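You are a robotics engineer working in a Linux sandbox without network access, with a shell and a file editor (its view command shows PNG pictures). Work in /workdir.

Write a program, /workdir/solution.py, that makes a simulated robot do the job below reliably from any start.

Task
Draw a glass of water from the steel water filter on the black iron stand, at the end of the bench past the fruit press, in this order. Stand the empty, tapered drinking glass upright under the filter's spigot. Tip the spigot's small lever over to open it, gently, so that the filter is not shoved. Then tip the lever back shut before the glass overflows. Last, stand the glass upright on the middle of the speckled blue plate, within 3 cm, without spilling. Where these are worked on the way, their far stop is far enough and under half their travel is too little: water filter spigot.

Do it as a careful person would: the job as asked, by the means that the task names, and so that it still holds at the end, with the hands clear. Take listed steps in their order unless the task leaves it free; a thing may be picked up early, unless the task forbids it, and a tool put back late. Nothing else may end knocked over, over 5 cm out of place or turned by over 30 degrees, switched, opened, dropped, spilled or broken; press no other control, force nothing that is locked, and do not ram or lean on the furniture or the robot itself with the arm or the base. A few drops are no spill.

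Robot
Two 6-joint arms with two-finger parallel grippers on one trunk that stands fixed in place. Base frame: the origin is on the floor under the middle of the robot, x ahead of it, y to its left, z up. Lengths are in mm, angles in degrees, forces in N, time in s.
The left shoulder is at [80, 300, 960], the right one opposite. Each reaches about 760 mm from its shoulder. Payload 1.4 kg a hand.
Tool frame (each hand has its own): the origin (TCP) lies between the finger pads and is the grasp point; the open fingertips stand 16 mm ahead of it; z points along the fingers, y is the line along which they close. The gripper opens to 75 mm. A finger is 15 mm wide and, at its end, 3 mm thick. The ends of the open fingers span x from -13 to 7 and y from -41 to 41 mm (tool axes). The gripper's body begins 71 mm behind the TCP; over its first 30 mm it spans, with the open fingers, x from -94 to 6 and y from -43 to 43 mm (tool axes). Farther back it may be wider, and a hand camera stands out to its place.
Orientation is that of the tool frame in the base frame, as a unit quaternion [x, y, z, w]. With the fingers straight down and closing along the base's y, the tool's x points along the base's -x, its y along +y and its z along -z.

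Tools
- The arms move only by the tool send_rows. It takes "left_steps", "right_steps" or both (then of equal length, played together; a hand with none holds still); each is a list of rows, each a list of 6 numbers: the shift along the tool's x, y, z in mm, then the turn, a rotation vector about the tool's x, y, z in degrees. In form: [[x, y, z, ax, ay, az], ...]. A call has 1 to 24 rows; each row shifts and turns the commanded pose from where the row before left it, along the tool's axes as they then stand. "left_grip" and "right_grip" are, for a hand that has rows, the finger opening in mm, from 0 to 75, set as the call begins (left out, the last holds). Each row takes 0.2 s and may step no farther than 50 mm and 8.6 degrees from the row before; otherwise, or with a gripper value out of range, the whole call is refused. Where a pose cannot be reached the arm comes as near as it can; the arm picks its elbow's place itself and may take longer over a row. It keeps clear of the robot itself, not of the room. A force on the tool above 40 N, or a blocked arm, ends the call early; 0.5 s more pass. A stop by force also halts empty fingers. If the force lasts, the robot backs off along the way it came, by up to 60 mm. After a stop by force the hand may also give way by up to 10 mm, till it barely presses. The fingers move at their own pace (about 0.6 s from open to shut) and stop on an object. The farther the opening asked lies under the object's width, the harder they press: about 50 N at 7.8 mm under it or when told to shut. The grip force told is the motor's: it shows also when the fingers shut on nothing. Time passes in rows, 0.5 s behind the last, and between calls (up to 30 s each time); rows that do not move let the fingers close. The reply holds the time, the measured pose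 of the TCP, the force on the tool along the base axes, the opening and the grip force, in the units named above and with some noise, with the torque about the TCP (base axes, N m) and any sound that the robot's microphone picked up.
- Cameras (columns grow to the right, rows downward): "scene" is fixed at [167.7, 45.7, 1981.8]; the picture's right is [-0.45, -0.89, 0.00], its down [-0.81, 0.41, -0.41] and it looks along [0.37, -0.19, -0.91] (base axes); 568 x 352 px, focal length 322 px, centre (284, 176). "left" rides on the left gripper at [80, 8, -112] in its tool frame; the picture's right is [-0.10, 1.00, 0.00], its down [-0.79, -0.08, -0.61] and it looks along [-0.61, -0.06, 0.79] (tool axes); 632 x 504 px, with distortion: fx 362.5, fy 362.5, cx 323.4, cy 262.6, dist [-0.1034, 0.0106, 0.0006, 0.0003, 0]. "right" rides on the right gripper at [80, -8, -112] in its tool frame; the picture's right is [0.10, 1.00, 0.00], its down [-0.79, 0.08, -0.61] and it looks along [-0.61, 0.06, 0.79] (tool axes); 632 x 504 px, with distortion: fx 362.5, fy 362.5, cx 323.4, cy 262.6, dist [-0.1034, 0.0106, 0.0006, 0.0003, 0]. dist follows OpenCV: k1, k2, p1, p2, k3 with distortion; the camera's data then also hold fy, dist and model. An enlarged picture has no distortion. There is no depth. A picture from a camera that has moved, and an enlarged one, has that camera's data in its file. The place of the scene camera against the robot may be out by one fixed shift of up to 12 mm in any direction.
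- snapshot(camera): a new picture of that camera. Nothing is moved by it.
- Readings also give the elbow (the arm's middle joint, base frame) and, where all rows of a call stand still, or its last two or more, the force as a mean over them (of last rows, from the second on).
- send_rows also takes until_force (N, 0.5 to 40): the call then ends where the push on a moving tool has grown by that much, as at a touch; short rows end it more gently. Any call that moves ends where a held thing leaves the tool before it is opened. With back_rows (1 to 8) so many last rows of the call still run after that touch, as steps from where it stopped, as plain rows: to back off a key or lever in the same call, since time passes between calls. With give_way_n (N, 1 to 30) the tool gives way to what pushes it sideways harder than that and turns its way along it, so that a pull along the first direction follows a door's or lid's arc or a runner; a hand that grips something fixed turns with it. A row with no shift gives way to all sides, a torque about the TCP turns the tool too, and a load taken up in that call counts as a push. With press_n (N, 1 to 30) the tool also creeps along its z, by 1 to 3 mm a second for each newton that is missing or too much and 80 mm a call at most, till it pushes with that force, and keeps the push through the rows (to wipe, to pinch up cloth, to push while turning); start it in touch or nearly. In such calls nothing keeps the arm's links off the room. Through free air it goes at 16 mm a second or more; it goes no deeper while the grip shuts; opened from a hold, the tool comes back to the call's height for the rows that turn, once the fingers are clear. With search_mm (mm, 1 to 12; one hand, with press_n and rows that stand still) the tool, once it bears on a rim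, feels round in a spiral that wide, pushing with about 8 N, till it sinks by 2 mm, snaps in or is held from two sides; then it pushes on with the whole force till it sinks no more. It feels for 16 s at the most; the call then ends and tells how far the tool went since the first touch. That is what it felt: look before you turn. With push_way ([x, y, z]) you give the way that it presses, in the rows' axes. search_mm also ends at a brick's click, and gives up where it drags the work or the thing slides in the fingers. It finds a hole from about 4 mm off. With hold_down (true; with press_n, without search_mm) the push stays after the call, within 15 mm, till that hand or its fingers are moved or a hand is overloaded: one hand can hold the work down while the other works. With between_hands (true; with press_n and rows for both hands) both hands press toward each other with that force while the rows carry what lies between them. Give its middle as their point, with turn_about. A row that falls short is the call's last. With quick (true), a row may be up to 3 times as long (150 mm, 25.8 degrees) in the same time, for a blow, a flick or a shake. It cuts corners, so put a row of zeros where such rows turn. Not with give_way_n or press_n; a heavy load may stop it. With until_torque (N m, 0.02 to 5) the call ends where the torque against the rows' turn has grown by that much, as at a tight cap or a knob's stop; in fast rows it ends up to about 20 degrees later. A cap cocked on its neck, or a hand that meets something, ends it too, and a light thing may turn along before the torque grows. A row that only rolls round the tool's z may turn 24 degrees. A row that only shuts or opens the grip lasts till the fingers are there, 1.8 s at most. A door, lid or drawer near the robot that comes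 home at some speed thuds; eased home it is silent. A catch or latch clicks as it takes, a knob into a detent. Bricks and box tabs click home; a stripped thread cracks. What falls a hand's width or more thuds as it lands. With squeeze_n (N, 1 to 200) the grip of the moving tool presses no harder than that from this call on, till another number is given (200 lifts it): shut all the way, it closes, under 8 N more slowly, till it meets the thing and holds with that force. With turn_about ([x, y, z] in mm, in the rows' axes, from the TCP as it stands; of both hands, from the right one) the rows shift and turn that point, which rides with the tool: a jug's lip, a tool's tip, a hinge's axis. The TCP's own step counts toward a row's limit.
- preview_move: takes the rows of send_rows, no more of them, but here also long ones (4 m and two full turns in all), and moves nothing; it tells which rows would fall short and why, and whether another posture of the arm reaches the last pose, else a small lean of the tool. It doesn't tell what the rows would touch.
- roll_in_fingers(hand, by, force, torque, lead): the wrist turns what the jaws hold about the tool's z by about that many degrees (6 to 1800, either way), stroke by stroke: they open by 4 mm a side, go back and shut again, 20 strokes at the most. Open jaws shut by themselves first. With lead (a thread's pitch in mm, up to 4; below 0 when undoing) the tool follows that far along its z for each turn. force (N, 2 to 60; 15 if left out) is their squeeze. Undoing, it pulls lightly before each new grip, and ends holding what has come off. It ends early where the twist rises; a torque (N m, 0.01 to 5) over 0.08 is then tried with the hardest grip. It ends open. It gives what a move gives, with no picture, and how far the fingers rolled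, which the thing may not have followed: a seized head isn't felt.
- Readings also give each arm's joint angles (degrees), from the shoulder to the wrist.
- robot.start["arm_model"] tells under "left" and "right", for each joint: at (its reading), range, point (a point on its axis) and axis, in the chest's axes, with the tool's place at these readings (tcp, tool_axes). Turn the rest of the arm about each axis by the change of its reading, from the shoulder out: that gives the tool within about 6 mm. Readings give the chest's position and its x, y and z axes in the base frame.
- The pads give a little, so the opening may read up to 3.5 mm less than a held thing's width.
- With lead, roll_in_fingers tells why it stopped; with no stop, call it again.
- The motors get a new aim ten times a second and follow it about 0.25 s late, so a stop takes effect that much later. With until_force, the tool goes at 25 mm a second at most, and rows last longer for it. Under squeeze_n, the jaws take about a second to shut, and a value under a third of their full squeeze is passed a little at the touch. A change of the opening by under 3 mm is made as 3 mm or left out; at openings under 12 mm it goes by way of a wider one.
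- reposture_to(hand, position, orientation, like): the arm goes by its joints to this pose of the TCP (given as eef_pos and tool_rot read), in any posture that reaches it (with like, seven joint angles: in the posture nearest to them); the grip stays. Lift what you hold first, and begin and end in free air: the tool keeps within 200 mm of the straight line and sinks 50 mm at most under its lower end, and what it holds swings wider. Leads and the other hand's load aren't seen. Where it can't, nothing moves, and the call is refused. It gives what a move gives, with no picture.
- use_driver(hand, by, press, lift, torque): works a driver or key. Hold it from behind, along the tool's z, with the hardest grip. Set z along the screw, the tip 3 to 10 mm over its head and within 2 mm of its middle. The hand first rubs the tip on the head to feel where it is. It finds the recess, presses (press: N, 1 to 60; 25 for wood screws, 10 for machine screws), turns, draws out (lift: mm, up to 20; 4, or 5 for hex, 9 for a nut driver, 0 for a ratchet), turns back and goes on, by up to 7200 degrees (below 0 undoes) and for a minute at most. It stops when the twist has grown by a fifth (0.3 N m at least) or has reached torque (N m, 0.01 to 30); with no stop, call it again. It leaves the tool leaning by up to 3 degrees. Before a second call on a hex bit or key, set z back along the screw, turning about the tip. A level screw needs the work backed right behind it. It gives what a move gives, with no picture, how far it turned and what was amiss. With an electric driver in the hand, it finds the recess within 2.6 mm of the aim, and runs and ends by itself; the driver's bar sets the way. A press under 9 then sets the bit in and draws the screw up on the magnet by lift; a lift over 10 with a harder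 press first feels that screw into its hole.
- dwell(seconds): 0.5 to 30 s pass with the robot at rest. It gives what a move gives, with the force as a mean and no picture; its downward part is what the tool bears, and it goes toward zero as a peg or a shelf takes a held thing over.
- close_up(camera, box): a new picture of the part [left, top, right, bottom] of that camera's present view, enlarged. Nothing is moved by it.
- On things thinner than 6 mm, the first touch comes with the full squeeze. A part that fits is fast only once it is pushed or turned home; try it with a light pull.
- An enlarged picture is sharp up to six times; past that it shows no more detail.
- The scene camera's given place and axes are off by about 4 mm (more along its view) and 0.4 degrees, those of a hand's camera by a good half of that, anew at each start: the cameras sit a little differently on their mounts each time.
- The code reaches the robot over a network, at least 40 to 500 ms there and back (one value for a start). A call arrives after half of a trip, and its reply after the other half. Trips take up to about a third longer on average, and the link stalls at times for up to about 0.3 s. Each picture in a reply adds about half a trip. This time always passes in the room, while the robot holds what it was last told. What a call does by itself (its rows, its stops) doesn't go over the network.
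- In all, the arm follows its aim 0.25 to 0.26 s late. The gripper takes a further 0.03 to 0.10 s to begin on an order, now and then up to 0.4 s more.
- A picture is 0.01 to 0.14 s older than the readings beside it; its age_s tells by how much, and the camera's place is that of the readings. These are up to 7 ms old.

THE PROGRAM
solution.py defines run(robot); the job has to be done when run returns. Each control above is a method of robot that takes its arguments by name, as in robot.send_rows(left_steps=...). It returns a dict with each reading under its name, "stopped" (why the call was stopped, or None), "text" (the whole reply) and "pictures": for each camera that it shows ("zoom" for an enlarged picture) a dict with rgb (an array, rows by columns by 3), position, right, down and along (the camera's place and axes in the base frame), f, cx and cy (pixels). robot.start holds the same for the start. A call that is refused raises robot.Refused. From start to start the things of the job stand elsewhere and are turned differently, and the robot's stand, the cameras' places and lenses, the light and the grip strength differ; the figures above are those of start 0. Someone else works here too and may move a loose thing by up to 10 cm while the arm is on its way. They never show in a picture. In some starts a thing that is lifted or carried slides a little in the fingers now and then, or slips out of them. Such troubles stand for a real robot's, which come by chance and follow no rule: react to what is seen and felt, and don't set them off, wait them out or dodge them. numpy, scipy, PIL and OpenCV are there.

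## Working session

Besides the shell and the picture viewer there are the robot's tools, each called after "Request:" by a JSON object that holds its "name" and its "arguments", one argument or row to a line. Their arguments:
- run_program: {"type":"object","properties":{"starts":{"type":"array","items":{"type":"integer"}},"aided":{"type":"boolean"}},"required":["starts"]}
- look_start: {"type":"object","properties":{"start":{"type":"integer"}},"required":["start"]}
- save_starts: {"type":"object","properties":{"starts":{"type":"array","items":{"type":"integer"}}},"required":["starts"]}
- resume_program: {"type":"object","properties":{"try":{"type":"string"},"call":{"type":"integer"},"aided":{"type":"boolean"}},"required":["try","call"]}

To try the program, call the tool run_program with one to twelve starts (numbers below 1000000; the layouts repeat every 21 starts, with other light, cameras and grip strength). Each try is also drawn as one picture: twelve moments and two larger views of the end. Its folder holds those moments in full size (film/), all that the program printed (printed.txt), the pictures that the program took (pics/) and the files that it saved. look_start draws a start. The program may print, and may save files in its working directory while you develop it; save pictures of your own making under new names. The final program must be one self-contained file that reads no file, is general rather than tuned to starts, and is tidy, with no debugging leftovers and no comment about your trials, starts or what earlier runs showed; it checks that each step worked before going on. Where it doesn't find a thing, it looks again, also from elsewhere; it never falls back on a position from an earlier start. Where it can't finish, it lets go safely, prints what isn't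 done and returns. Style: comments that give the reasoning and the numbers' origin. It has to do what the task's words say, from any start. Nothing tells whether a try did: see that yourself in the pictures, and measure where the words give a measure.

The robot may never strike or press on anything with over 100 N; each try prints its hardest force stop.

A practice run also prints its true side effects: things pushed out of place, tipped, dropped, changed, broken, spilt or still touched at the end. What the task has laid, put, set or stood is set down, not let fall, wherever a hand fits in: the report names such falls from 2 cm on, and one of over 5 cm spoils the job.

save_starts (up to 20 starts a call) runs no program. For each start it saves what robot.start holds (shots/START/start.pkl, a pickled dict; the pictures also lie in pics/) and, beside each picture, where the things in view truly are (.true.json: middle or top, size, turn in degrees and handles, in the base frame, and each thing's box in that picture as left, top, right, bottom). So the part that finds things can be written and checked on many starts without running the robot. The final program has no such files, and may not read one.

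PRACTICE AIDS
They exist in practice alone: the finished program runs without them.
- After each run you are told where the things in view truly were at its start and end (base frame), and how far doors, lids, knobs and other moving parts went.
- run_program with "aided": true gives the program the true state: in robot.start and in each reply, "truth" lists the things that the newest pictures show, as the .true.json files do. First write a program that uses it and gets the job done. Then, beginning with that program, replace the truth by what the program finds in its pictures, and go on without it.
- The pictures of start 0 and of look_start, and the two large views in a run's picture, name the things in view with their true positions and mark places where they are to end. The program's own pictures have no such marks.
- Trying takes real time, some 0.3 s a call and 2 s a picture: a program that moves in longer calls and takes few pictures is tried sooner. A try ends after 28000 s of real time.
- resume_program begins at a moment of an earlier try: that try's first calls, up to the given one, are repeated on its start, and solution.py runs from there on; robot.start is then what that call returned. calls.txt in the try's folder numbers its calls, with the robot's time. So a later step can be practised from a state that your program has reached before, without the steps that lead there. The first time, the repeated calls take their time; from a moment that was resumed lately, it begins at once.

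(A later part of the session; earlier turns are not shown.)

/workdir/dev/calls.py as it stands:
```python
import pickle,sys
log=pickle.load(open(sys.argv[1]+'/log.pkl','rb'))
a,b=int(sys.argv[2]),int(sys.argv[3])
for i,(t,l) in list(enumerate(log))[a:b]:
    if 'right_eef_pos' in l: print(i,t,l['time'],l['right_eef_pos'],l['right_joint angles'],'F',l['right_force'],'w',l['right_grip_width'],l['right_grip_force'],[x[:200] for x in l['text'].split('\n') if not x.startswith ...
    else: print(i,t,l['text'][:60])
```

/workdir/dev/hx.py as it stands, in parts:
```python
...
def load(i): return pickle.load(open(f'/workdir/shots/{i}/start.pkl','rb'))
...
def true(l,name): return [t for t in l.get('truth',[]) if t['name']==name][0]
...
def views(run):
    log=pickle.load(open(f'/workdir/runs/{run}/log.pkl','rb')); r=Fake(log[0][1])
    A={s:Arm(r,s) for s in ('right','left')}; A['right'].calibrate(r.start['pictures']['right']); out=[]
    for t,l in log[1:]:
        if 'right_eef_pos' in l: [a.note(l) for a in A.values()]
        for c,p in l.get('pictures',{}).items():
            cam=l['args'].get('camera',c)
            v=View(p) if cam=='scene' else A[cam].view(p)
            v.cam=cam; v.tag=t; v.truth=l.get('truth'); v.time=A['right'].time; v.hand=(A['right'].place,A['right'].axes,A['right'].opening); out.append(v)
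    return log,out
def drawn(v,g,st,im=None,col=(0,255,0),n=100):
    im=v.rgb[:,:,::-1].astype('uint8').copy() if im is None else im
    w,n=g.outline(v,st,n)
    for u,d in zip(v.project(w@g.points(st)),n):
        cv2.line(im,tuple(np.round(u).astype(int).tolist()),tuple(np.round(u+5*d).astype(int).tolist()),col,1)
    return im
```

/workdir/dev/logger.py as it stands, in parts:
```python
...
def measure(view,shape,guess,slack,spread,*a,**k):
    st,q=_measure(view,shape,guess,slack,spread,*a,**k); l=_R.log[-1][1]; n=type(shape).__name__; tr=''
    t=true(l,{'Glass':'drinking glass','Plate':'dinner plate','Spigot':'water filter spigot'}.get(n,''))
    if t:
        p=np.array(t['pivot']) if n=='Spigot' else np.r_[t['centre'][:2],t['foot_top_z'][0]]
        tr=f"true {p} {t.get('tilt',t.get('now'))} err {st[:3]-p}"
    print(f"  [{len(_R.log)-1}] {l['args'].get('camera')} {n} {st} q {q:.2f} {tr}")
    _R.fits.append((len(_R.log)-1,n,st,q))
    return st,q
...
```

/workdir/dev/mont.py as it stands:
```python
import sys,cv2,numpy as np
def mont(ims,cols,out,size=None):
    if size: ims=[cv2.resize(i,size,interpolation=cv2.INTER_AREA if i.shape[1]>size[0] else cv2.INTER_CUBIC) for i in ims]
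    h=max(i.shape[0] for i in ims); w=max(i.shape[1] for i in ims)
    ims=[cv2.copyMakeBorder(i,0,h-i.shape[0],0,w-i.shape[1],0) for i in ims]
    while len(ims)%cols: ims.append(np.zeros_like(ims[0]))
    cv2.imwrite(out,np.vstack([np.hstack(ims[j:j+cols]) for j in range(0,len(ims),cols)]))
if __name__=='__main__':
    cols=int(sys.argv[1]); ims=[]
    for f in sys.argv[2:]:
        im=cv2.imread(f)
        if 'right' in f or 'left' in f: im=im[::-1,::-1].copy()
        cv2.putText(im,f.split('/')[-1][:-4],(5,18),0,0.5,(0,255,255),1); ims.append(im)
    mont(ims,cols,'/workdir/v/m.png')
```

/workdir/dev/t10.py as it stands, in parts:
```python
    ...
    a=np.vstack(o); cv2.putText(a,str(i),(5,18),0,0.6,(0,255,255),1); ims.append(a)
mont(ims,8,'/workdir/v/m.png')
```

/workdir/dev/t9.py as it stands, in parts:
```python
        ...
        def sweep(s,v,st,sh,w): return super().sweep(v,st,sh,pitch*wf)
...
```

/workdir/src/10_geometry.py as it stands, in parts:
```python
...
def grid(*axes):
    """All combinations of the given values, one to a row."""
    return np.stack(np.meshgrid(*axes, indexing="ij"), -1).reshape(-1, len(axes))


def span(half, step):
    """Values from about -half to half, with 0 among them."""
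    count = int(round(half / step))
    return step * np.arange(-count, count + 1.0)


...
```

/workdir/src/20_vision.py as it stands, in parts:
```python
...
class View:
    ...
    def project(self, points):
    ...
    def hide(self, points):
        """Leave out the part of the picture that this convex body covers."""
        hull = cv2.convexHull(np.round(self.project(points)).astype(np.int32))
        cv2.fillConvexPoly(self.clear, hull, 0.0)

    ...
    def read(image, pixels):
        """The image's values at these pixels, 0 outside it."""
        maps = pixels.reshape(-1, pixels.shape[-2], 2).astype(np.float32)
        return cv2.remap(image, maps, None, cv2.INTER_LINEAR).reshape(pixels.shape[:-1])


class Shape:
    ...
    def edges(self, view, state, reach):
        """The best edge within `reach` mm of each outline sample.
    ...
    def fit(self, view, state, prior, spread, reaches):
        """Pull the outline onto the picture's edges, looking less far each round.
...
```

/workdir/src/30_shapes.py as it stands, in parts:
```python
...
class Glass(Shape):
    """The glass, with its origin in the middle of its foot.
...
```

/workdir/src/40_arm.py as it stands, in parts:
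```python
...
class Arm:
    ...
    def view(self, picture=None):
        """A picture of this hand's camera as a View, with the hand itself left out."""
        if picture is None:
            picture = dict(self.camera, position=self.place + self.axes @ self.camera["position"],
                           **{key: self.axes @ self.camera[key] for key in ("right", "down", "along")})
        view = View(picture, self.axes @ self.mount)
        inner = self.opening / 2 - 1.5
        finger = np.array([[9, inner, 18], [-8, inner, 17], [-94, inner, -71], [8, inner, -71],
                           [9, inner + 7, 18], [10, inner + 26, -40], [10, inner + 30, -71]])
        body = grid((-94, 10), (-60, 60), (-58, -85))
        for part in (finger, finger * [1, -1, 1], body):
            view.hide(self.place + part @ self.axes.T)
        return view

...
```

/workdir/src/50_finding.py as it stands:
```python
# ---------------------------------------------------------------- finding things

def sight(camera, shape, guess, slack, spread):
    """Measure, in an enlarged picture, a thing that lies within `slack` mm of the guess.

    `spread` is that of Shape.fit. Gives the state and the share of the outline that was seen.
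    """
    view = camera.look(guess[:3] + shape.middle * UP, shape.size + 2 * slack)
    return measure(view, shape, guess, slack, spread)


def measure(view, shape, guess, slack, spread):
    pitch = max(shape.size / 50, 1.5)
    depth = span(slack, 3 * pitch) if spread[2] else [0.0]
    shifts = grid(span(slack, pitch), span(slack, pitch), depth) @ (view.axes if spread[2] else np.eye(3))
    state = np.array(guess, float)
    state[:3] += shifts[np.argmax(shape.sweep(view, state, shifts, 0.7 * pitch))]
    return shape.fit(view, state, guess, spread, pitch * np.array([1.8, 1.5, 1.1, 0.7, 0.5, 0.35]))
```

Request:
{"name": "run_program", "arguments": {
  "starts": [0,17,9],
  "aided": true
}}

```text
start 0: the program ran to its end; ended at 53 s after 41 calls; force stops 0; side effects: none; picture: runs/010_start0/film.png
truly, at the start (base frame, mm): drinking glass middle [553.0, -144.0, 968.0], turned -28.0 degrees; spot under the filter spigot top [685.0, -450.0, 910.0], turned -90.0 degrees; dinner plate middle [520.0, 86.0, 921.0], turned 23.0 degrees; coffee bean jar middle [500.0, 341.0, 960.0], turned 90.0 degrees; mug middle [471.0, 531.0, 954.0], turned 180.0 degrees; mug middle [610.0, 460.0, 954.0], turned 90.0 degrees; fifth bench cabinet drawer middle [644.0, -230.0, 755.0], slid to 0.0 (shut 0.0, open 410.0); fourth bench cabinet top drawer middle [644.0, 510.0, 755.0], slid to 0.0 (shut 0.0, open 410.0); dent corn jar middle [500.0, 671.0, 960.0], turned 90.0 degrees; coffee mill crank middle [675.0, 150.0, 1073.0], turned to 0.0 degrees (shut 0.0, open 360.0)
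truly, at the end (base frame, mm): drinking glass middle [680.0, -454.0, 968.0], turned -57.0 degrees; spot under the filter spigot top [685.0, -450.0, 910.0], turned -90.0 degrees; dinner plate middle [520.0, 86.0, 921.0], turned 23.0 degrees; coffee bean jar middle [500.0, 341.0, 960.0], turned 90.0 degrees; water filter middle [820.0, -452.0, 1154.0], turned -89.0 degrees; mug middle [471.0, 531.0, 954.0], turned 180.0 degrees; fifth bench cabinet drawer middle [644.0, -230.0, 755.0], slid to 0.0 (shut 0.0, open 410.0); mug middle [610.0, 460.0, 954.0], turned 90.0 degrees; top tank of the filter middle [844.0, -451.0, 1296.0], turned -89.0 degrees; fourth bench cabinet top drawer middle [644.0, 510.0, 755.0], slid to 0.0 (shut 0.0, open 410.0); dent corn jar middle [500.0, 671.0, 960.0], turned 90.0 degrees; coffee mill crank middle [675.0, 150.0, 1073.0], turned to 0.0 degrees (shut 0.0, open 360.0)
truly, parts that move: fifth bench cabinet drawer slides from 0 (shut) to 410 (open) mm: 0 at the start, 0 to 0 on the way, 0 at the end; fourth bench cabinet top drawer slides from 0 (shut) to 410 (open) mm: 0 at the start, 0 to 0 on the way, 0 at the end; coffee mill crank turns from 0 (shut) to 360 (open) degrees: 0 at the start, 0 to 0 on the way, 0 at the end; water filter spigot turns from 0 (shut) to 50 (open) degrees: -0 at the start, -0 to -0 on the way, -0 at the end; baseboard heater thermostat dial turns from 0 (shut) to 240 (open) degrees: 0 at the start, 0 to 0 on the way, 0 at the end; fruit press lever turns from 0 (shut) to 75 (open) degrees: 0 at the start, 0 to 0 on the way, 0 at the end
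  [1] scene Spigot [ 703.2 -471.6 1086.3    0.     0.    -0.2  -25. ] q 0.88 true [ 695. -450. 1106.] -0.0 err [  8.2 -21.6 -19.7]
  [2] scene Glass [ 559.3 -156.4  889.5    0.     0.     0. ] q 0.49 true [ 553. -144.  910.] 0 err [  6.3 -12.4 -20.5]
  [6] right Glass [ 569.1 -136.6  903.2    2.8    1.     0. ] q 0.72 true [ 553. -144.  910.] 0 err [16.1  7.4 -6.8]
  [9] right Glass [ 563.8 -139.1  911.9    1.7    2.4    0. ] q 0.69 true [ 553. -144.  910.] 0 err [10.8  4.9  1.9]
  [13] right Glass [ 561.6 -138.   912.     2.4    3.2    0. ] q 0.78 true [ 553. -144.  910.] 0 err [8.6 6.  2. ]
  [17] right Glass [ 559.3 -134.6  912.7    3.7    3.2    0. ] q 0.62 true [ 553. -144.  910.] 0 err [6.3 9.4 2.7]
  [22] right Glass [ 553.1 -138.7  924.6    1.     3.8   -0. ] q 0.74 true [ 552. -144.  928.] 0 err [ 1.1  5.3 -3.4]
  [26] right Glass [ 567.2 -435.9  931.5    4.5   -0.3   -0. ] q 0.96 true [ 564. -441.  932.] 1 err [ 3.2  5.1 -0.5]
  [27] right Spigot [ 702.4 -463.  1105.7    3.9    0.6   -2.1  -25. ] q 0.40 true [ 695. -450. 1106.] -0.0 err [  7.4 -13.   -0.3]
  [35] right Glass [ 694.9 -452.5  927.3    2.7   -1.8   -0. ] q 0.91 true [ 691. -456.  926.] 1 err [3.9 3.5 1.3]
  [40] right Glass [ 695.  -449.9  911.3    5.3    0.9   -0. ] q 0.66 true [ 680. -454.  910.] 0 err [15.   4.1  1.3]

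start 17: the program crashed; ended at 4 s after 6 calls; force stops 0; side effects: none; picture: runs/010_start17/film.png
truly, at the start (base frame, mm): drinking glass middle [345.0, -260.0, 968.0], turned -56.0 degrees; spot under the filter spigot top [585.0, -450.0, 910.0], turned -90.0 degrees; dinner plate middle [516.0, 56.0, 921.0], turned -119.0 degrees; coffee bean jar middle [400.0, 390.0, 960.0], turned 90.0 degrees; mug middle [510.0, 509.0, 954.0], turned 90.0 degrees; mug middle [371.0, 580.0, 954.0], turned 180.0 degrees; coffee mill crank middle [575.0, 150.0, 1073.0], turned to 0.0 degrees (shut 0.0, open 360.0); grain mill crank middle [587.0, 480.0, 1091.0], turned to 0.0 degrees (shut 0.0, open 360.0); fourth bench cabinet top drawer middle [544.0, 510.0, 755.0], slid to 0.0 (shut 0.0, open 410.0)
truly, at the end (base frame, mm): drinking glass middle [345.0, -260.0, 968.0], turned -56.0 degrees; spot under the filter spigot top [585.0, -450.0, 910.0], turned -90.0 degrees; water filter spigot middle [590.0, -450.0, 1116.0], turned to -0.0 degrees (shut 0.0, open 50.0); dinner plate middle [516.0, 56.0, 921.0], turned -119.0 degrees; coffee bean jar middle [400.0, 390.0, 960.0], turned 90.0 degrees; mug middle [510.0, 509.0, 954.0], turned 90.0 degrees; mug middle [371.0, 580.0, 954.0], turned 180.0 degrees; coffee mill crank middle [575.0, 150.0, 1073.0], turned to 0.0 degrees (shut 0.0, open 360.0); grain mill crank middle [587.0, 480.0, 1091.0], turned to 0.0 degrees (shut 0.0, open 360.0); fourth bench cabinet top drawer middle [544.0, 510.0, 755.0], slid to 0.0 (shut 0.0, open 410.0)
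truly, parts that move: coffee mill crank turns from 0 (shut) to 360 (open) degrees: 0 at the start, 0 to 0 on the way, 0 at the end; grain mill crank turns from 0 (shut) to 360 (open) degrees: 0 at the start, 0 to 0 on the way, 0 at the end; fourth bench cabinet top drawer slides from 0 (shut) to 410 (open) mm: 0 at the start, 0 to 0 on the way, 0 at the end; water filter spigot turns from 0 (shut) to 50 (open) degrees: -0 at the start, -0 to -0 on the way, -0 at the end
  [1] scene Spigot [ 597.8 -458.3 1100.     0.     0.     0.3  -25. ] q 0.96 true [ 595. -450. 1106.] -0.0 err [ 2.8 -8.3 -6. ]
  [2] scene Glass [ 341.6 -267.1  899.8    0.     0.     0. ] q 0.37 true [ 345. -260.  910.] 0 err [ -3.4  -7.1 -10.2]
  [3] scene Glass [499.5 490.5 899.8   0.    0.    0. ] q 0.26 true [ 345. -260.  910.] 0 err [154.5 750.5 -10.2]
  [4] scene Glass [325.8 396.8 899.8   0.    0.    0. ] q 0.38 true [ 345. -260.  910.] 0 err [-19.2 656.8 -10.2]
Traceback (most recent call last):
  File "solution.py", line 708, in run
    try: _run(_R)
         ~~~~^^^^
  File "solution.py", line 680, in run
    job.survey(); job.hand.rise(1090); job.stand_under_spigot()
                                       ~~~~~~~~~~~~~~~~~~~~~~^^
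  File "solution.py", line 663, in stand_under_spigot
    self.pick()
    ~~~~~~~~~^^
  File "solution.py", line 623, in pick
    while self.overlook() > 40:
          ~~~~~~~~~~~~~^^
  File "solution.py", line 619, in overlook
    raise Trouble("no glass")
<run_path>.Trouble: no glass

start 9: the program ran to its end; ended at 55 s after 45 calls; force stops 0; side effects: none; picture: runs/010_start9/film.png
truly, at the start (base frame, mm): drinking glass middle [607.0, -76.0, 968.0], turned 44.0 degrees; spot under the filter spigot top [685.0, -450.0, 910.0], turned -90.0 degrees; dinner plate middle [568.0, 173.0, 921.0], turned 103.0 degrees; coffee bean jar middle [500.0, 384.0, 960.0], turned 90.0 degrees; mug middle [471.0, 574.0, 954.0], turned 180.0 degrees; mug middle [610.0, 503.0, 954.0], turned 90.0 degrees; fifth bench cabinet drawer middle [644.0, -230.0, 755.0], slid to 0.0 (shut 0.0, open 410.0); fourth bench cabinet top drawer middle [644.0, 510.0, 755.0], slid to 0.0 (shut 0.0, open 410.0); coffee mill crank middle [675.0, 150.0, 1073.0], turned to 0.0 degrees (shut 0.0, open 360.0)
truly, at the end (base frame, mm): drinking glass middle [672.0, -452.0, 968.0], turned 8.0 degrees; spot under the filter spigot top [685.0, -450.0, 910.0], turned -90.0 degrees; water filter spigot middle [703.0, -453.0, 1116.0], turned to -0.0 degrees (shut 0.0, open 50.0); dinner plate middle [568.0, 173.0, 921.0], turned 103.0 degrees; coffee bean jar middle [500.0, 384.0, 960.0], turned 90.0 degrees; water filter middle [817.0, -452.0, 1154.0], turned -89.0 degrees; fifth bench cabinet drawer middle [644.0, -230.0, 755.0], slid to 0.0 (shut 0.0, open 410.0); mug middle [471.0, 574.0, 954.0], turned 180.0 degrees; top tank of the filter middle [842.0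, -451.0, 1296.0], turned -89.0 degrees; mug middle [610.0, 503.0, 954.0], turned 90.0 degrees; fourth bench cabinet top drawer middle [644.0, 510.0, 755.0], slid to 0.0 (shut 0.0, open 410.0); coffee mill crank middle [675.0, 150.0, 1073.0], turned to 0.0 degrees (shut 0.0, open 360.0)
truly, parts that move: fifth bench cabinet drawer slides from 0 (shut) to 410 (open) mm: 0 at the start, 0 to 0 on the way, 0 at the end; fourth bench cabinet top drawer slides from 0 (shut) to 410 (open) mm: 0 at the start, 0 to 0 on the way, 0 at the end; coffee mill crank turns from 0 (shut) to 360 (open) degrees: 0 at the start, 0 to 0 on the way, 0 at the end; water filter spigot turns from 0 (shut) to 50 (open) degrees: -0 at the start, -0 to -0 on the way, -0 at the end; fruit press lever turns from 0 (shut) to 75 (open) degrees: 0 at the start, 0 to 0 on the way, 0 at the end
  [1] scene Spigot [ 702.  -461.7 1096.9    0.     0.     0.1  -25. ] q 0.90 true [ 695. -450. 1106.] -0.0 err [  7.  -11.7  -9.1]
  [2] scene Glass [612.8 -81.9 898.8   0.    0.    0. ] q 0.47 true [607. -76. 910.] 0 err [  5.8  -5.9 -11.2]
  [6] right Glass [606.8 -80.  903.8  -0.8   1.3   0. ] q 0.90 true [607. -76. 910.] 0 err [-0.2 -4.  -6.2]
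  [9] right Glass [620.8 -74.3 907.2  -0.8   2.    0. ] q 0.74 true [607. -76. 910.] 0 err [13.8  1.7 -2.8]
  [12] right Glass [620.1 -75.4 908.8  -1.4   2.1   0. ] q 0.69 true [607. -76. 910.] 0 err [13.1  0.6 -1.2]
  [20] right Glass [619.3 -76.  901.2  -2.9   1.4   0. ] q 0.52 true [608. -76. 910.] 1 err [11.3 -0.  -8.8]
  [26] right Glass [613.2 -75.6 920.3   0.2   3.4   0. ] q 0.76 true [607. -76. 925.] 1 err [ 6.2  0.4 -4.7]
  [30] right Glass [573.  -96.2 915.   -5.9   7.7   0. ] q 0.48 true [560. -97. 927.] 1 err [ 13.    0.8 -12. ]
  [35] right Glass [ 561.4 -424.5  926.6    1.9    1.6    0. ] q 0.94 true [ 560. -427.  931.] 2 err [ 1.4  2.5 -4.4]
  [36] right Spigot [ 703.8 -451.1 1098.9   -0.4    1.8   -0.8  -25. ] q 0.47 true [ 695. -450. 1106.] -0.0 err [ 8.8 -1.1 -7.1]
  [39] right Glass [ 702.7 -454.5  914.3    0.4    8.4    0. ] q 0.44 true [ 688. -457.  927.] 2 err [ 14.7   2.5 -12.7]
  [44] right Glass [ 672.  -452.   902.8   -0.5    1.4   -0. ] q 0.96 true [ 672. -452.  910.] 0 err [-0.   0.  -7.2]
```

```bash
cd /workdir; python dev/calls.py runs/010_start0 17 45 | cut -c1-230; ls runs/010_start0 runs/010_start0/film
```

```text
17 close_up 0.88 times; it has an f, cx and cy of its own
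18 send_rows 21.9 [565.4, -140.8, 971.6] [16.5, 18.4, 0.0, 104.9, -4.4, 87.3, 1.9] F [4.1, 1.5, 0.8] w 66.7 36.7 []
19 send_rows 23.4 [561.7, -142.1, 972.6] [16.5, 18.3, 0.0, 102.9, 0.1, 87.4, 1.9] F [3.4, 0.8, -2.7] w 66.3 36.2 []
20 send_rows 24.5 [561.8, -142.4, 982.8] [16.5, 17.5, 0.0, 102.1, 1.0, 87.3, 1.9] F [-0.7, 0.9, -4.3] w 66.3 36.6 []
21 send_rows 25.6 [563.5, -140.5, 990.2] [16.6, 17.1, 0.0, 101.7, 0.9, 87.5, 1.9] F [-0.7, -1.0, -5.5] w 66.3 36.4 []
22 close_up 0.87 times; it has an f, cx and cy of its own
23 send_rows 29.3 [570.7, -289.2, 990.2] [0.0, 13.6, 0.0, 105.9, 0.5, 87.0, 2.1] F [3.1, 1.2, -1.6] w 66.3 36.8 []
24 send_rows 32.6 [572.5, -439.3, 986.4] [-16.2, 18.7, 0.0, 98.8, 4.1, 87.2, 1.8] F [-4.0, 1.9, -3.6] w 66.3 36.4 []
25 send_rows 33.7 [577.6, -444.2, 995.1] [-16.8, 18.7, 0.0, 98.4, 2.5, 86.7, 2.0] F [0.3, -0.1, -1.5] w 66.3 36.5 []
26 close_up 0.87 times; it has an f, cx and cy of its own
27 close_up 2.68 times; it has an f, cx and cy of its own
28 send_rows 38.6 [693.1, -457.9, 986.4] [-14.5, 49.2, 0.0, 50.6, 22.0, 88.8, 2.9] F [-18.7, 3.8, -4.4] w 65.9 35.0 []
29 send_rows 39.7 [702.1, -459.4, 987.9] [-14.3, 51.1, 0.0, 47.7, 21.7, 89.2, 3.0] F [-13.4, 1.1, -3.3] w 65.9 34.8 []
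30 send_rows 40.8 [705.3, -459.9, 988.7] [-14.3, 50.6, 0.0, 49.5, 18.9, 89.4, 3.1] F [2.4, -2.3, -0.2] w 65.9 34.1 []
31 send_rows 41.9 [706.9, -450.4, 989.7] [-13.4, 50.6, 0.0, 49.2, 19.3, 89.8, 3.1] F [-3.8, 1.2, -4.1] w 65.9 34.1 []
32 send_rows 43.0 [707.8, -452.5, 994.7] [-13.7, 50.5, 0.0, 48.8, 19.1, 89.2, 3.1] F [6.5, -1.4, -1.2] w 65.9 35.1 []
33 send_rows 44.1 [703.6, -456.6, 989.7] [-14.1, 50.3, 0.0, 49.5, 19.6, 89.1, 3.2] F [14.4, -3.2, 0.2] w 65.9 34.5 []
34 send_rows 45.2 [703.7, -458.5, 990.7] [-14.2, 50.4, 0.0, 49.1, 19.9, 89.3, 3.1] F [-1.3, 1.1, -4.4] w 65.9 35.0 []
35 close_up 0.87 times; it has an f, cx and cy of its own
36 send_rows 46.8 [697.9, -456.3, 980.0] [-14.2, 50.6, 0.0, 49.5, 21.7, 89.3, 3.1] F [-0.4, 0.2, -1.2] w 65.9 34.3 ["stopped in row 2 (right hand): the force on the tool changed by as much as was asked; the commanded pose now lies
37 send_rows 48.1 [694.5, -455.4, 973.1] [-14.1, 50.7, 0.0, 50.0, 22.6, 89.3, 3.1] F [-7.4, 2.0, -2.6] w 65.9 34.9 ["stopped in row 3 (right hand): the force on the tool changed by as much as was asked; the commanded pose now lies
38 send_rows 49.6 [696.1, -455.2, 975.1] [-14.1, 50.6, 0.0, 50.0, 21.9, 89.3, 3.1] F [1.1, -0.8, -0.3] w 74.9 0.1 []
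39 send_rows 52.5 [627.0, -436.4, 983.5] [-13.9, 30.6, 0.0, 81.6, 10.3, 89.3, 3.2] F [9.7, -2.3, 0.8] w 74.9 0.0 []
40 close_up 1.40 times; it has an f, cx and cy of its own
41 snapshot taken
runs/010_start0:
calls.txt
film
film.png
fits.pkl
log.pkl
pics
printed.txt
solution.py

runs/010_start0/film:
00_0s.png
01_6s.png
02_13s.png
03_13s.png
04_18s.png
05_23s.png
06_29s.png
07_39s.png
08_44s.png
09_44s.png
10_50s.png
11_53s.png
```

View /workdir/runs/010_start0/film.png

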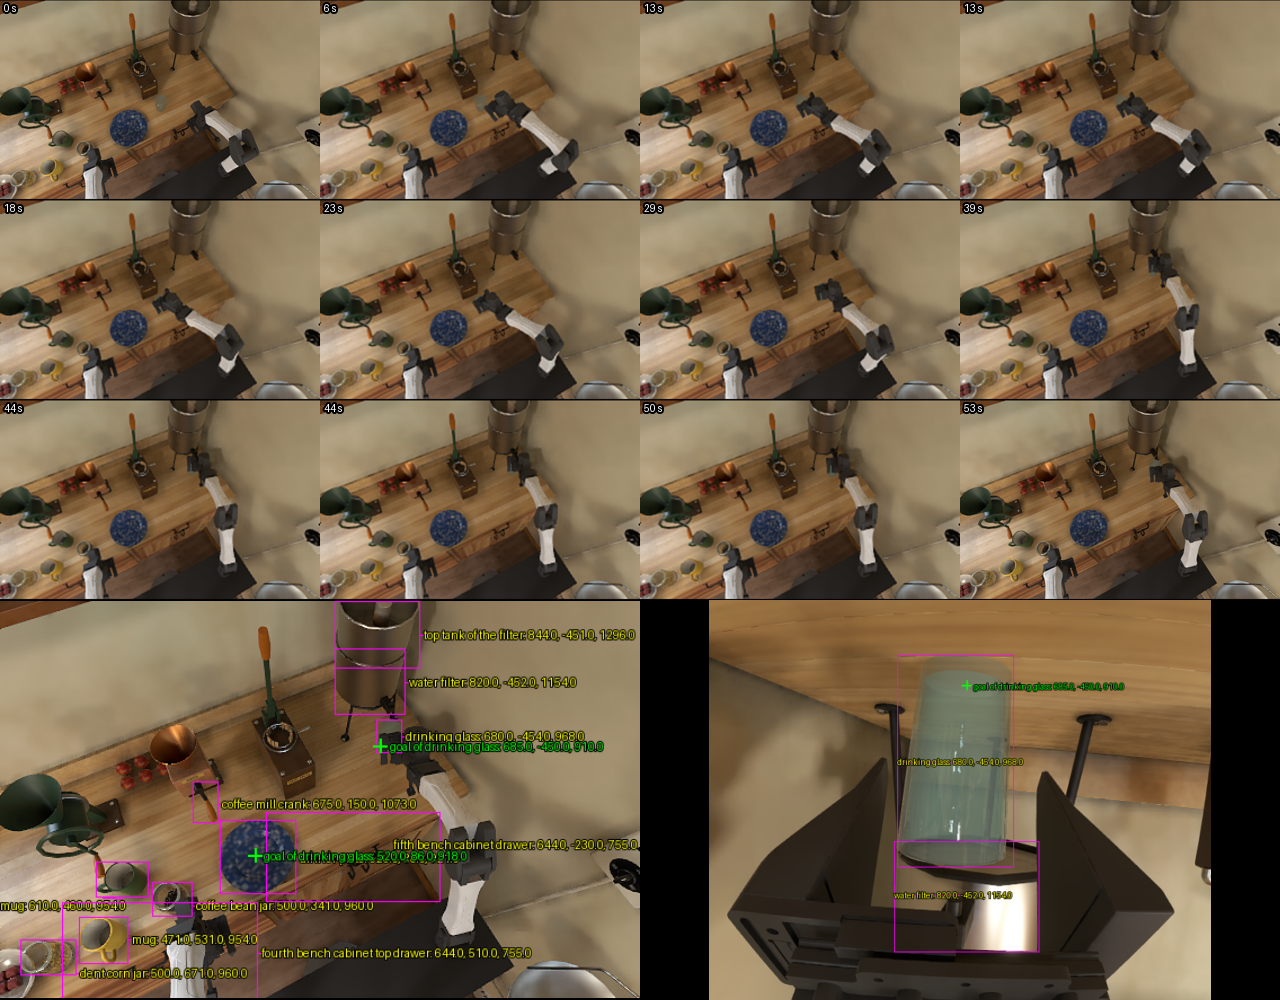

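```bash
cd /workdir/dev; python - <<'E'
s=open('hx.py').read()
s=s.replace("for t,l in log[1:]:","for i,(t,l) in list(enumerate(log))[1:]:").replace("v.cam=cam;","v.i=i; v.cam=cam;")
open('hx.py','w').write(s)
E
cat > fits.py <<'E'
from hx import *
run=sys.argv[1]; cols=int(sys.argv[2]); sel=[int(a) for a in sys.argv[3:]]
log,vs=views(run); fits=pickle.load(open(f'/workdir/runs/{run}/fits.pkl','rb')); ims=[]
for v in vs:
    if sel and v.i not in sel: continue
    im=np.clip(v.rgb[:,:,::-1]*1.3,0,255).astype('uint8'); im[v.clear<0.5,2]+=30; tx=str(v.i)
    for i,n,st,q in fits:
        if i==v.i and st is not None: drawn(v,globals()[n](),st,im); tx+=f' {n} {q:.2f}'
    if v.cam!='scene': im=im[::-1,::-1].copy()
    cv2.putText(im,tx,(5,22),0,0.7,(0,255,255),2); ims.append(cv2.resize(im,None,fx=0.75,fy=0.75,interpolation=cv2.INTER_AREA))
mont(ims,cols,'/workdir/v/m.png')
E
python fits.py 010_start0 4
```

```text
(no output)
```

View /workdir/v/m.png

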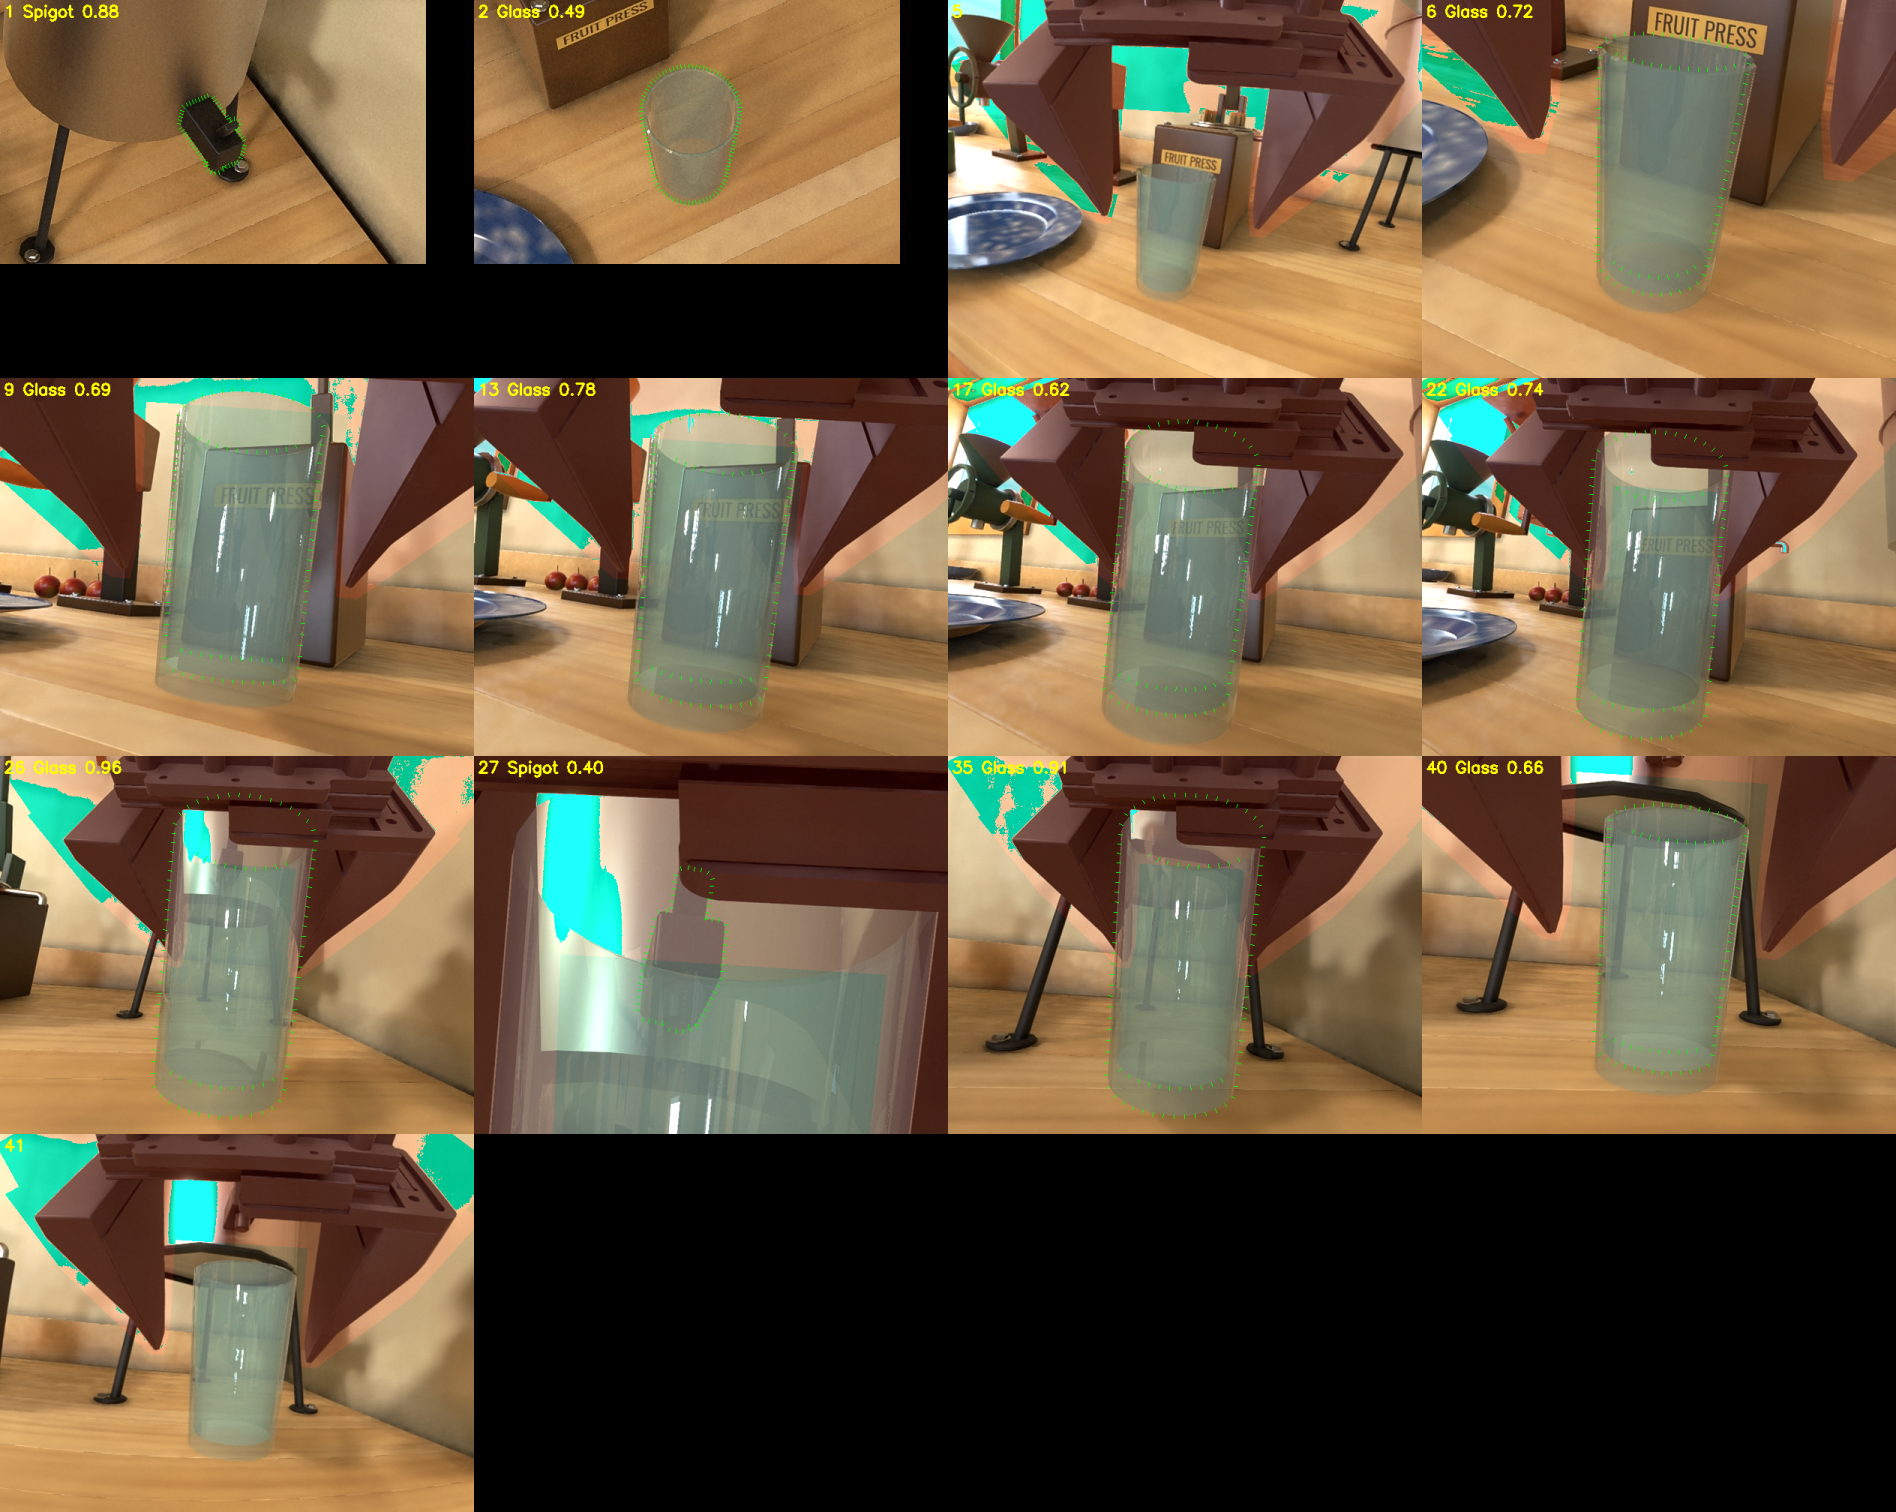

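```bash
cd /workdir/dev; cat > t12.py <<'E'
from hx import *
log,vs=views('009_start30'); v=[v for v in vs if v.tag=='sfar'][0]
place,axes,w=v.hand
im=cv2.resize(np.clip(v.rgb[:,:,::-1]*2.2,0,255).astype('uint8'),None,fx=2.5,fy=2.5,interpolation=cv2.INTER_CUBIC)
inner=w/2-0.5
finger=np.array([[8,inner,17],[-7,inner,16],[-26,inner,-9],[-80,inner,-70],[8,inner,-70],[8,inner+4,16],[8,inner+9,-10],[8,inner+22,-56],[8,inner+22,-70]])
rail=grid((-94,-30),(-55,55),(-70,-90))
rack=grid((-60,-40),(-5,42),(-58,-70))
for part in (finger,finger*[1,-1,1],rail,rack):
    u=(v.project(place+part@axes.T)+0.5)*2.5
    cv2.polylines(im,[cv2.convexHull(u.astype(np.int32))],True,(0,255,0),1)
cv2.imwrite('/workdir/v/m.png',im[500:])
E
python t12.py
```

```text
(no output)
```

View /workdir/v/m.png

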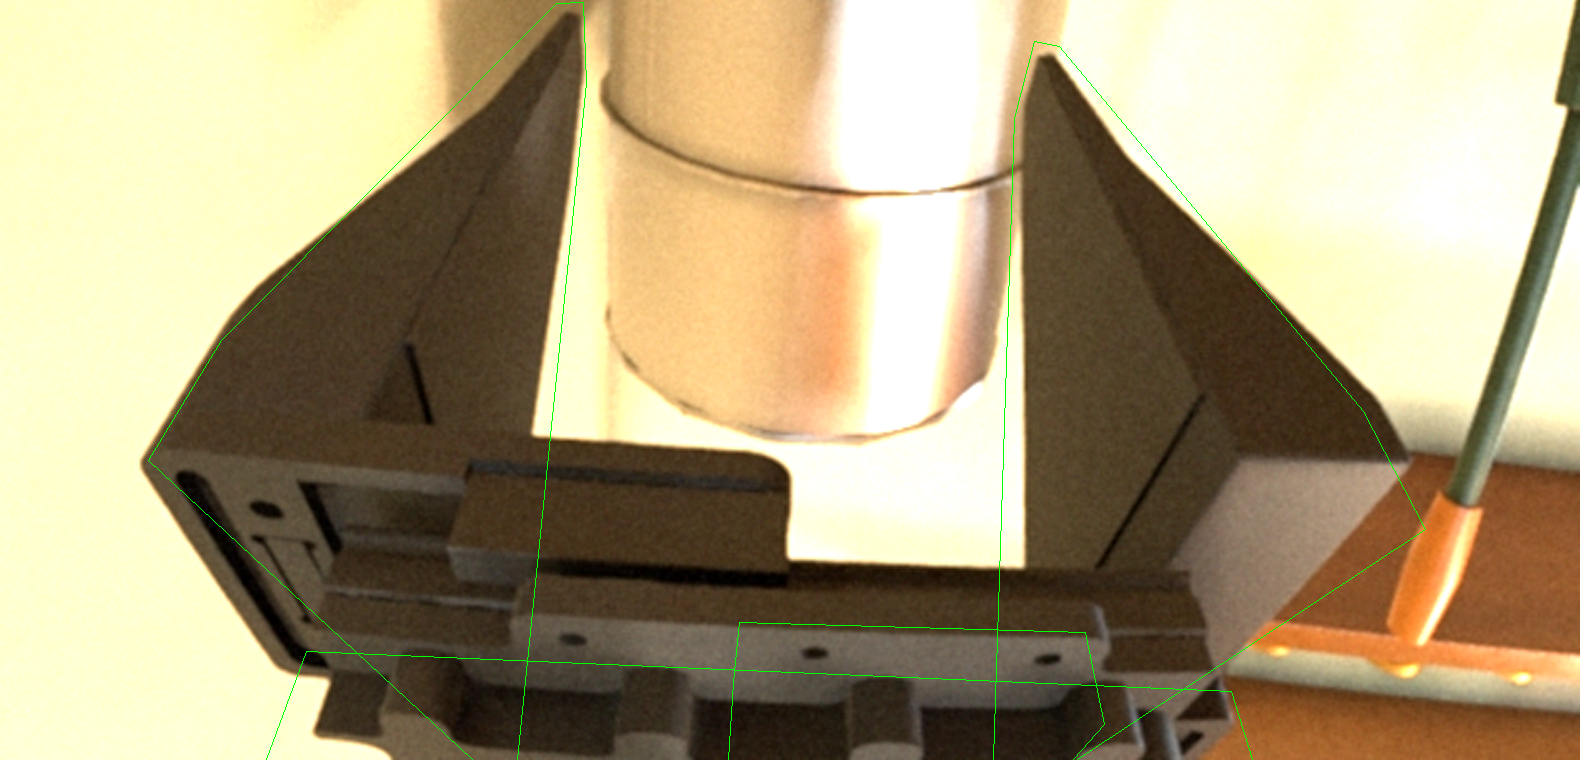

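```bash
cd /workdir; python - <<'E'
p='src/40_arm.py'; s=open(p).read()
a=s.index("        inner = self.opening / 2 - 1.5"); b=s.index("            view.hide(self.place + part")
s=s[:a]+'''        finger = np.array([[8, -0.5, 17], [-7, -0.5, 16], [-26, -0.5, -9], [-80, -0.5, -70], [8, -0.5, -70],
                           [8, 4, 16], [8, 23, -56], [8, 23, -70]]) + [0, self.opening / 2, 0]
        rack = grid((-20, 8), np.array([-23, 35]) - self.opening / 2, (-61, -70))
        rail = grid((-94, 7), (-50, 50), (-70, -90))
        for part in (finger, finger * [1, -1, 1], rack, rail):
'''+s[b:]
open(p,'w').write(s)
p='src/50_finding.py'; s=open(p).read()
a=s.index("def measure(")
s=s[:a]+'''def measure(view, shape, guess, slack, spread):
    """Fit the shape from the best start at each of several depths, since a near miss can lock onto the wrong edges."""
    pitch = max(shape.size / 50, 1.5)
    across = grid(span(slack, pitch), span(slack, pitch), [0.0]) @ view.axes
    fits = []
    for depth in span(slack, slack / 3):
        state = np.array(guess, float)
        state[:3] += depth * view.axes[2]
        state[:3] += across[np.argmax(shape.sweep(view, state, across, 0.7 * pitch))]
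        fits.append(shape.fit(view, state, guess, spread, pitch * np.array([1.5, 1.2, 0.9, 0.7, 0.5, 0.35])))
    return max(fits, key=lambda fit: fit[1])


'''
open(p,'w').write(s)
E
cd dev; cat > t13.py <<'E'
from hx import *
import time
ims=[]
for run in sys.argv[1:]:
  log,vs=views(run); fits=pickle.load(open(f'/workdir/runs/{run}/fits.pkl','rb'))
  for v in vs:
    for i,n,st,q in fits:
        if i==v.i and n=='Glass' and v.cam!='scene':
            t=true(log[i][1],'drinking glass') if any(x['name']=='drinking glass' for x in log[i][1]['truth']) else None
            if t is None: continue
            G=np.r_[t['centre'][:2],t['foot_top_z'][0]]; o=f'{run} {i}'
            for off in ([6,3,-5,1,1,0],[-8,-6,8,0,-2,0]):
                t0=time.time(); s1,q1=measure(v,Glass(),np.r_[G,0,0,0]+off,18,[20,20,20,3,3,0]); o+=f' | {s1[:3]-G} {s1[3:5]} {q1:.2f}'
            print(o,round(time.time()-t0,2))
            im=np.clip(v.rgb[:,:,::-1]*1.2,0,220).astype('uint8'); im[v.clear<0.5,2]+=30
            im=drawn(v,Glass(),s1,im)[::-1,::-1][:,130:500].copy(); cv2.putText(im,f'{i} {q1:.2f}',(5,22),0,0.7,(0,255,255),2); ims.append(im)
mont(ims,6,'/workdir/v/m.png')
E
python t13.py 010_start0 010_start9
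```

```text
010_start0 6 | [-1.  -0.9 -3. ] [2.5 2.1] 0.94 | [-1.  -0.9 -3. ] [2.5 2.1] 0.94 0.2
010_start0 9 | [ 1.6  3.2 -4. ] [3.7 1.5] 0.86 | [ 1.6  3.2 -4. ] [3.7 1.5] 0.86 0.21
010_start0 13 | [8.  5.8 2.2] [2.3 3.4] 0.74 | [ 0.5  4.  -3.3] [1.9 1.3] 0.65 0.2
010_start0 17 | [-0.5  4.2 -2.3] [3.5 2. ] 0.84 | [-0.4  4.2 -2.3] [3.5 1.9] 0.84 0.21
010_start0 22 | [-0.5  4.8 -1.1] [3.4 1.7] 0.86 | [-0.5  4.8 -1.1] [3.4 1.6] 0.86 0.21
010_start0 26 | [ 3.2  5.1 -0.5] [ 4.3 -0.2] 0.98 | [ 3.2  5.  -0.5] [ 4.3 -0.2] 0.98 0.2
010_start0 35 | [3.9 3.5 1. ] [ 2.7 -1.3] 1.00 | [3.9 3.5 1. ] [ 2.7 -1.3] 1.00 0.22
010_start0 40 | [ 2.6  4.6 -2.4] [ 3.3 -0.5] 0.95 | [ 2.7  4.5 -2.4] [ 3.3 -0.6] 0.94 0.22
010_start9 6 | [-0.2 -4.  -6.2] [-0.8  1.3] 0.90 | [-0.2 -4.  -6.2] [-0.8  1.3] 0.90 0.2
010_start9 9 | [ 4.2 -0.6 -7.5] [-0.   0.6] 0.95 | [ 4.3 -0.6 -7.5] [-0.   0.6] 0.95 0.21
010_start9 12 | [ 5.1 -2.4 -6.5] [-0.5  0.3] 0.85 | [ 4.8 -0.6 -6.6] [0.3 0.5] 0.92 0.22
010_start9 20 | [ 3.5 -0.2 -4.5] [-0.2  1.1] 0.91 | [ 3.6 -0.2 -4.6] [-0.2  1.1] 0.93 0.22
010_start9 26 | [ 3.  -2.4 -2.1] [-0.3  1.8] 0.92 | [ 4.8 -0.2 -2.8] [0.6 0.9] 0.92 0.21
010_start9 30 | [ 3.4 -2.1 -3.9] [0.1 1.3] 0.94 | [ 3.5 -2.1 -3.9] [0.1 1.3] 0.94 0.25
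010_start9 35 | [ 1.3  2.5 -4.4] [1.7 1.8] 0.94 | [ 1.3  2.5 -4.4] [1.7 1.7] 0.94 0.23
010_start9 39 | [ 2.6  5.8 -3.1] [1.8 1.8] 1.00 | [ 2.7  5.8 -3.1] [1.8 1.8] 1.00 0.22
010_start9 44 | [ 0.2  0.1 -7.1] [-0.5  1. ] 0.96 | [ 0.2  0.1 -7.1] [-0.5  1. ] 0.96 0.23
```

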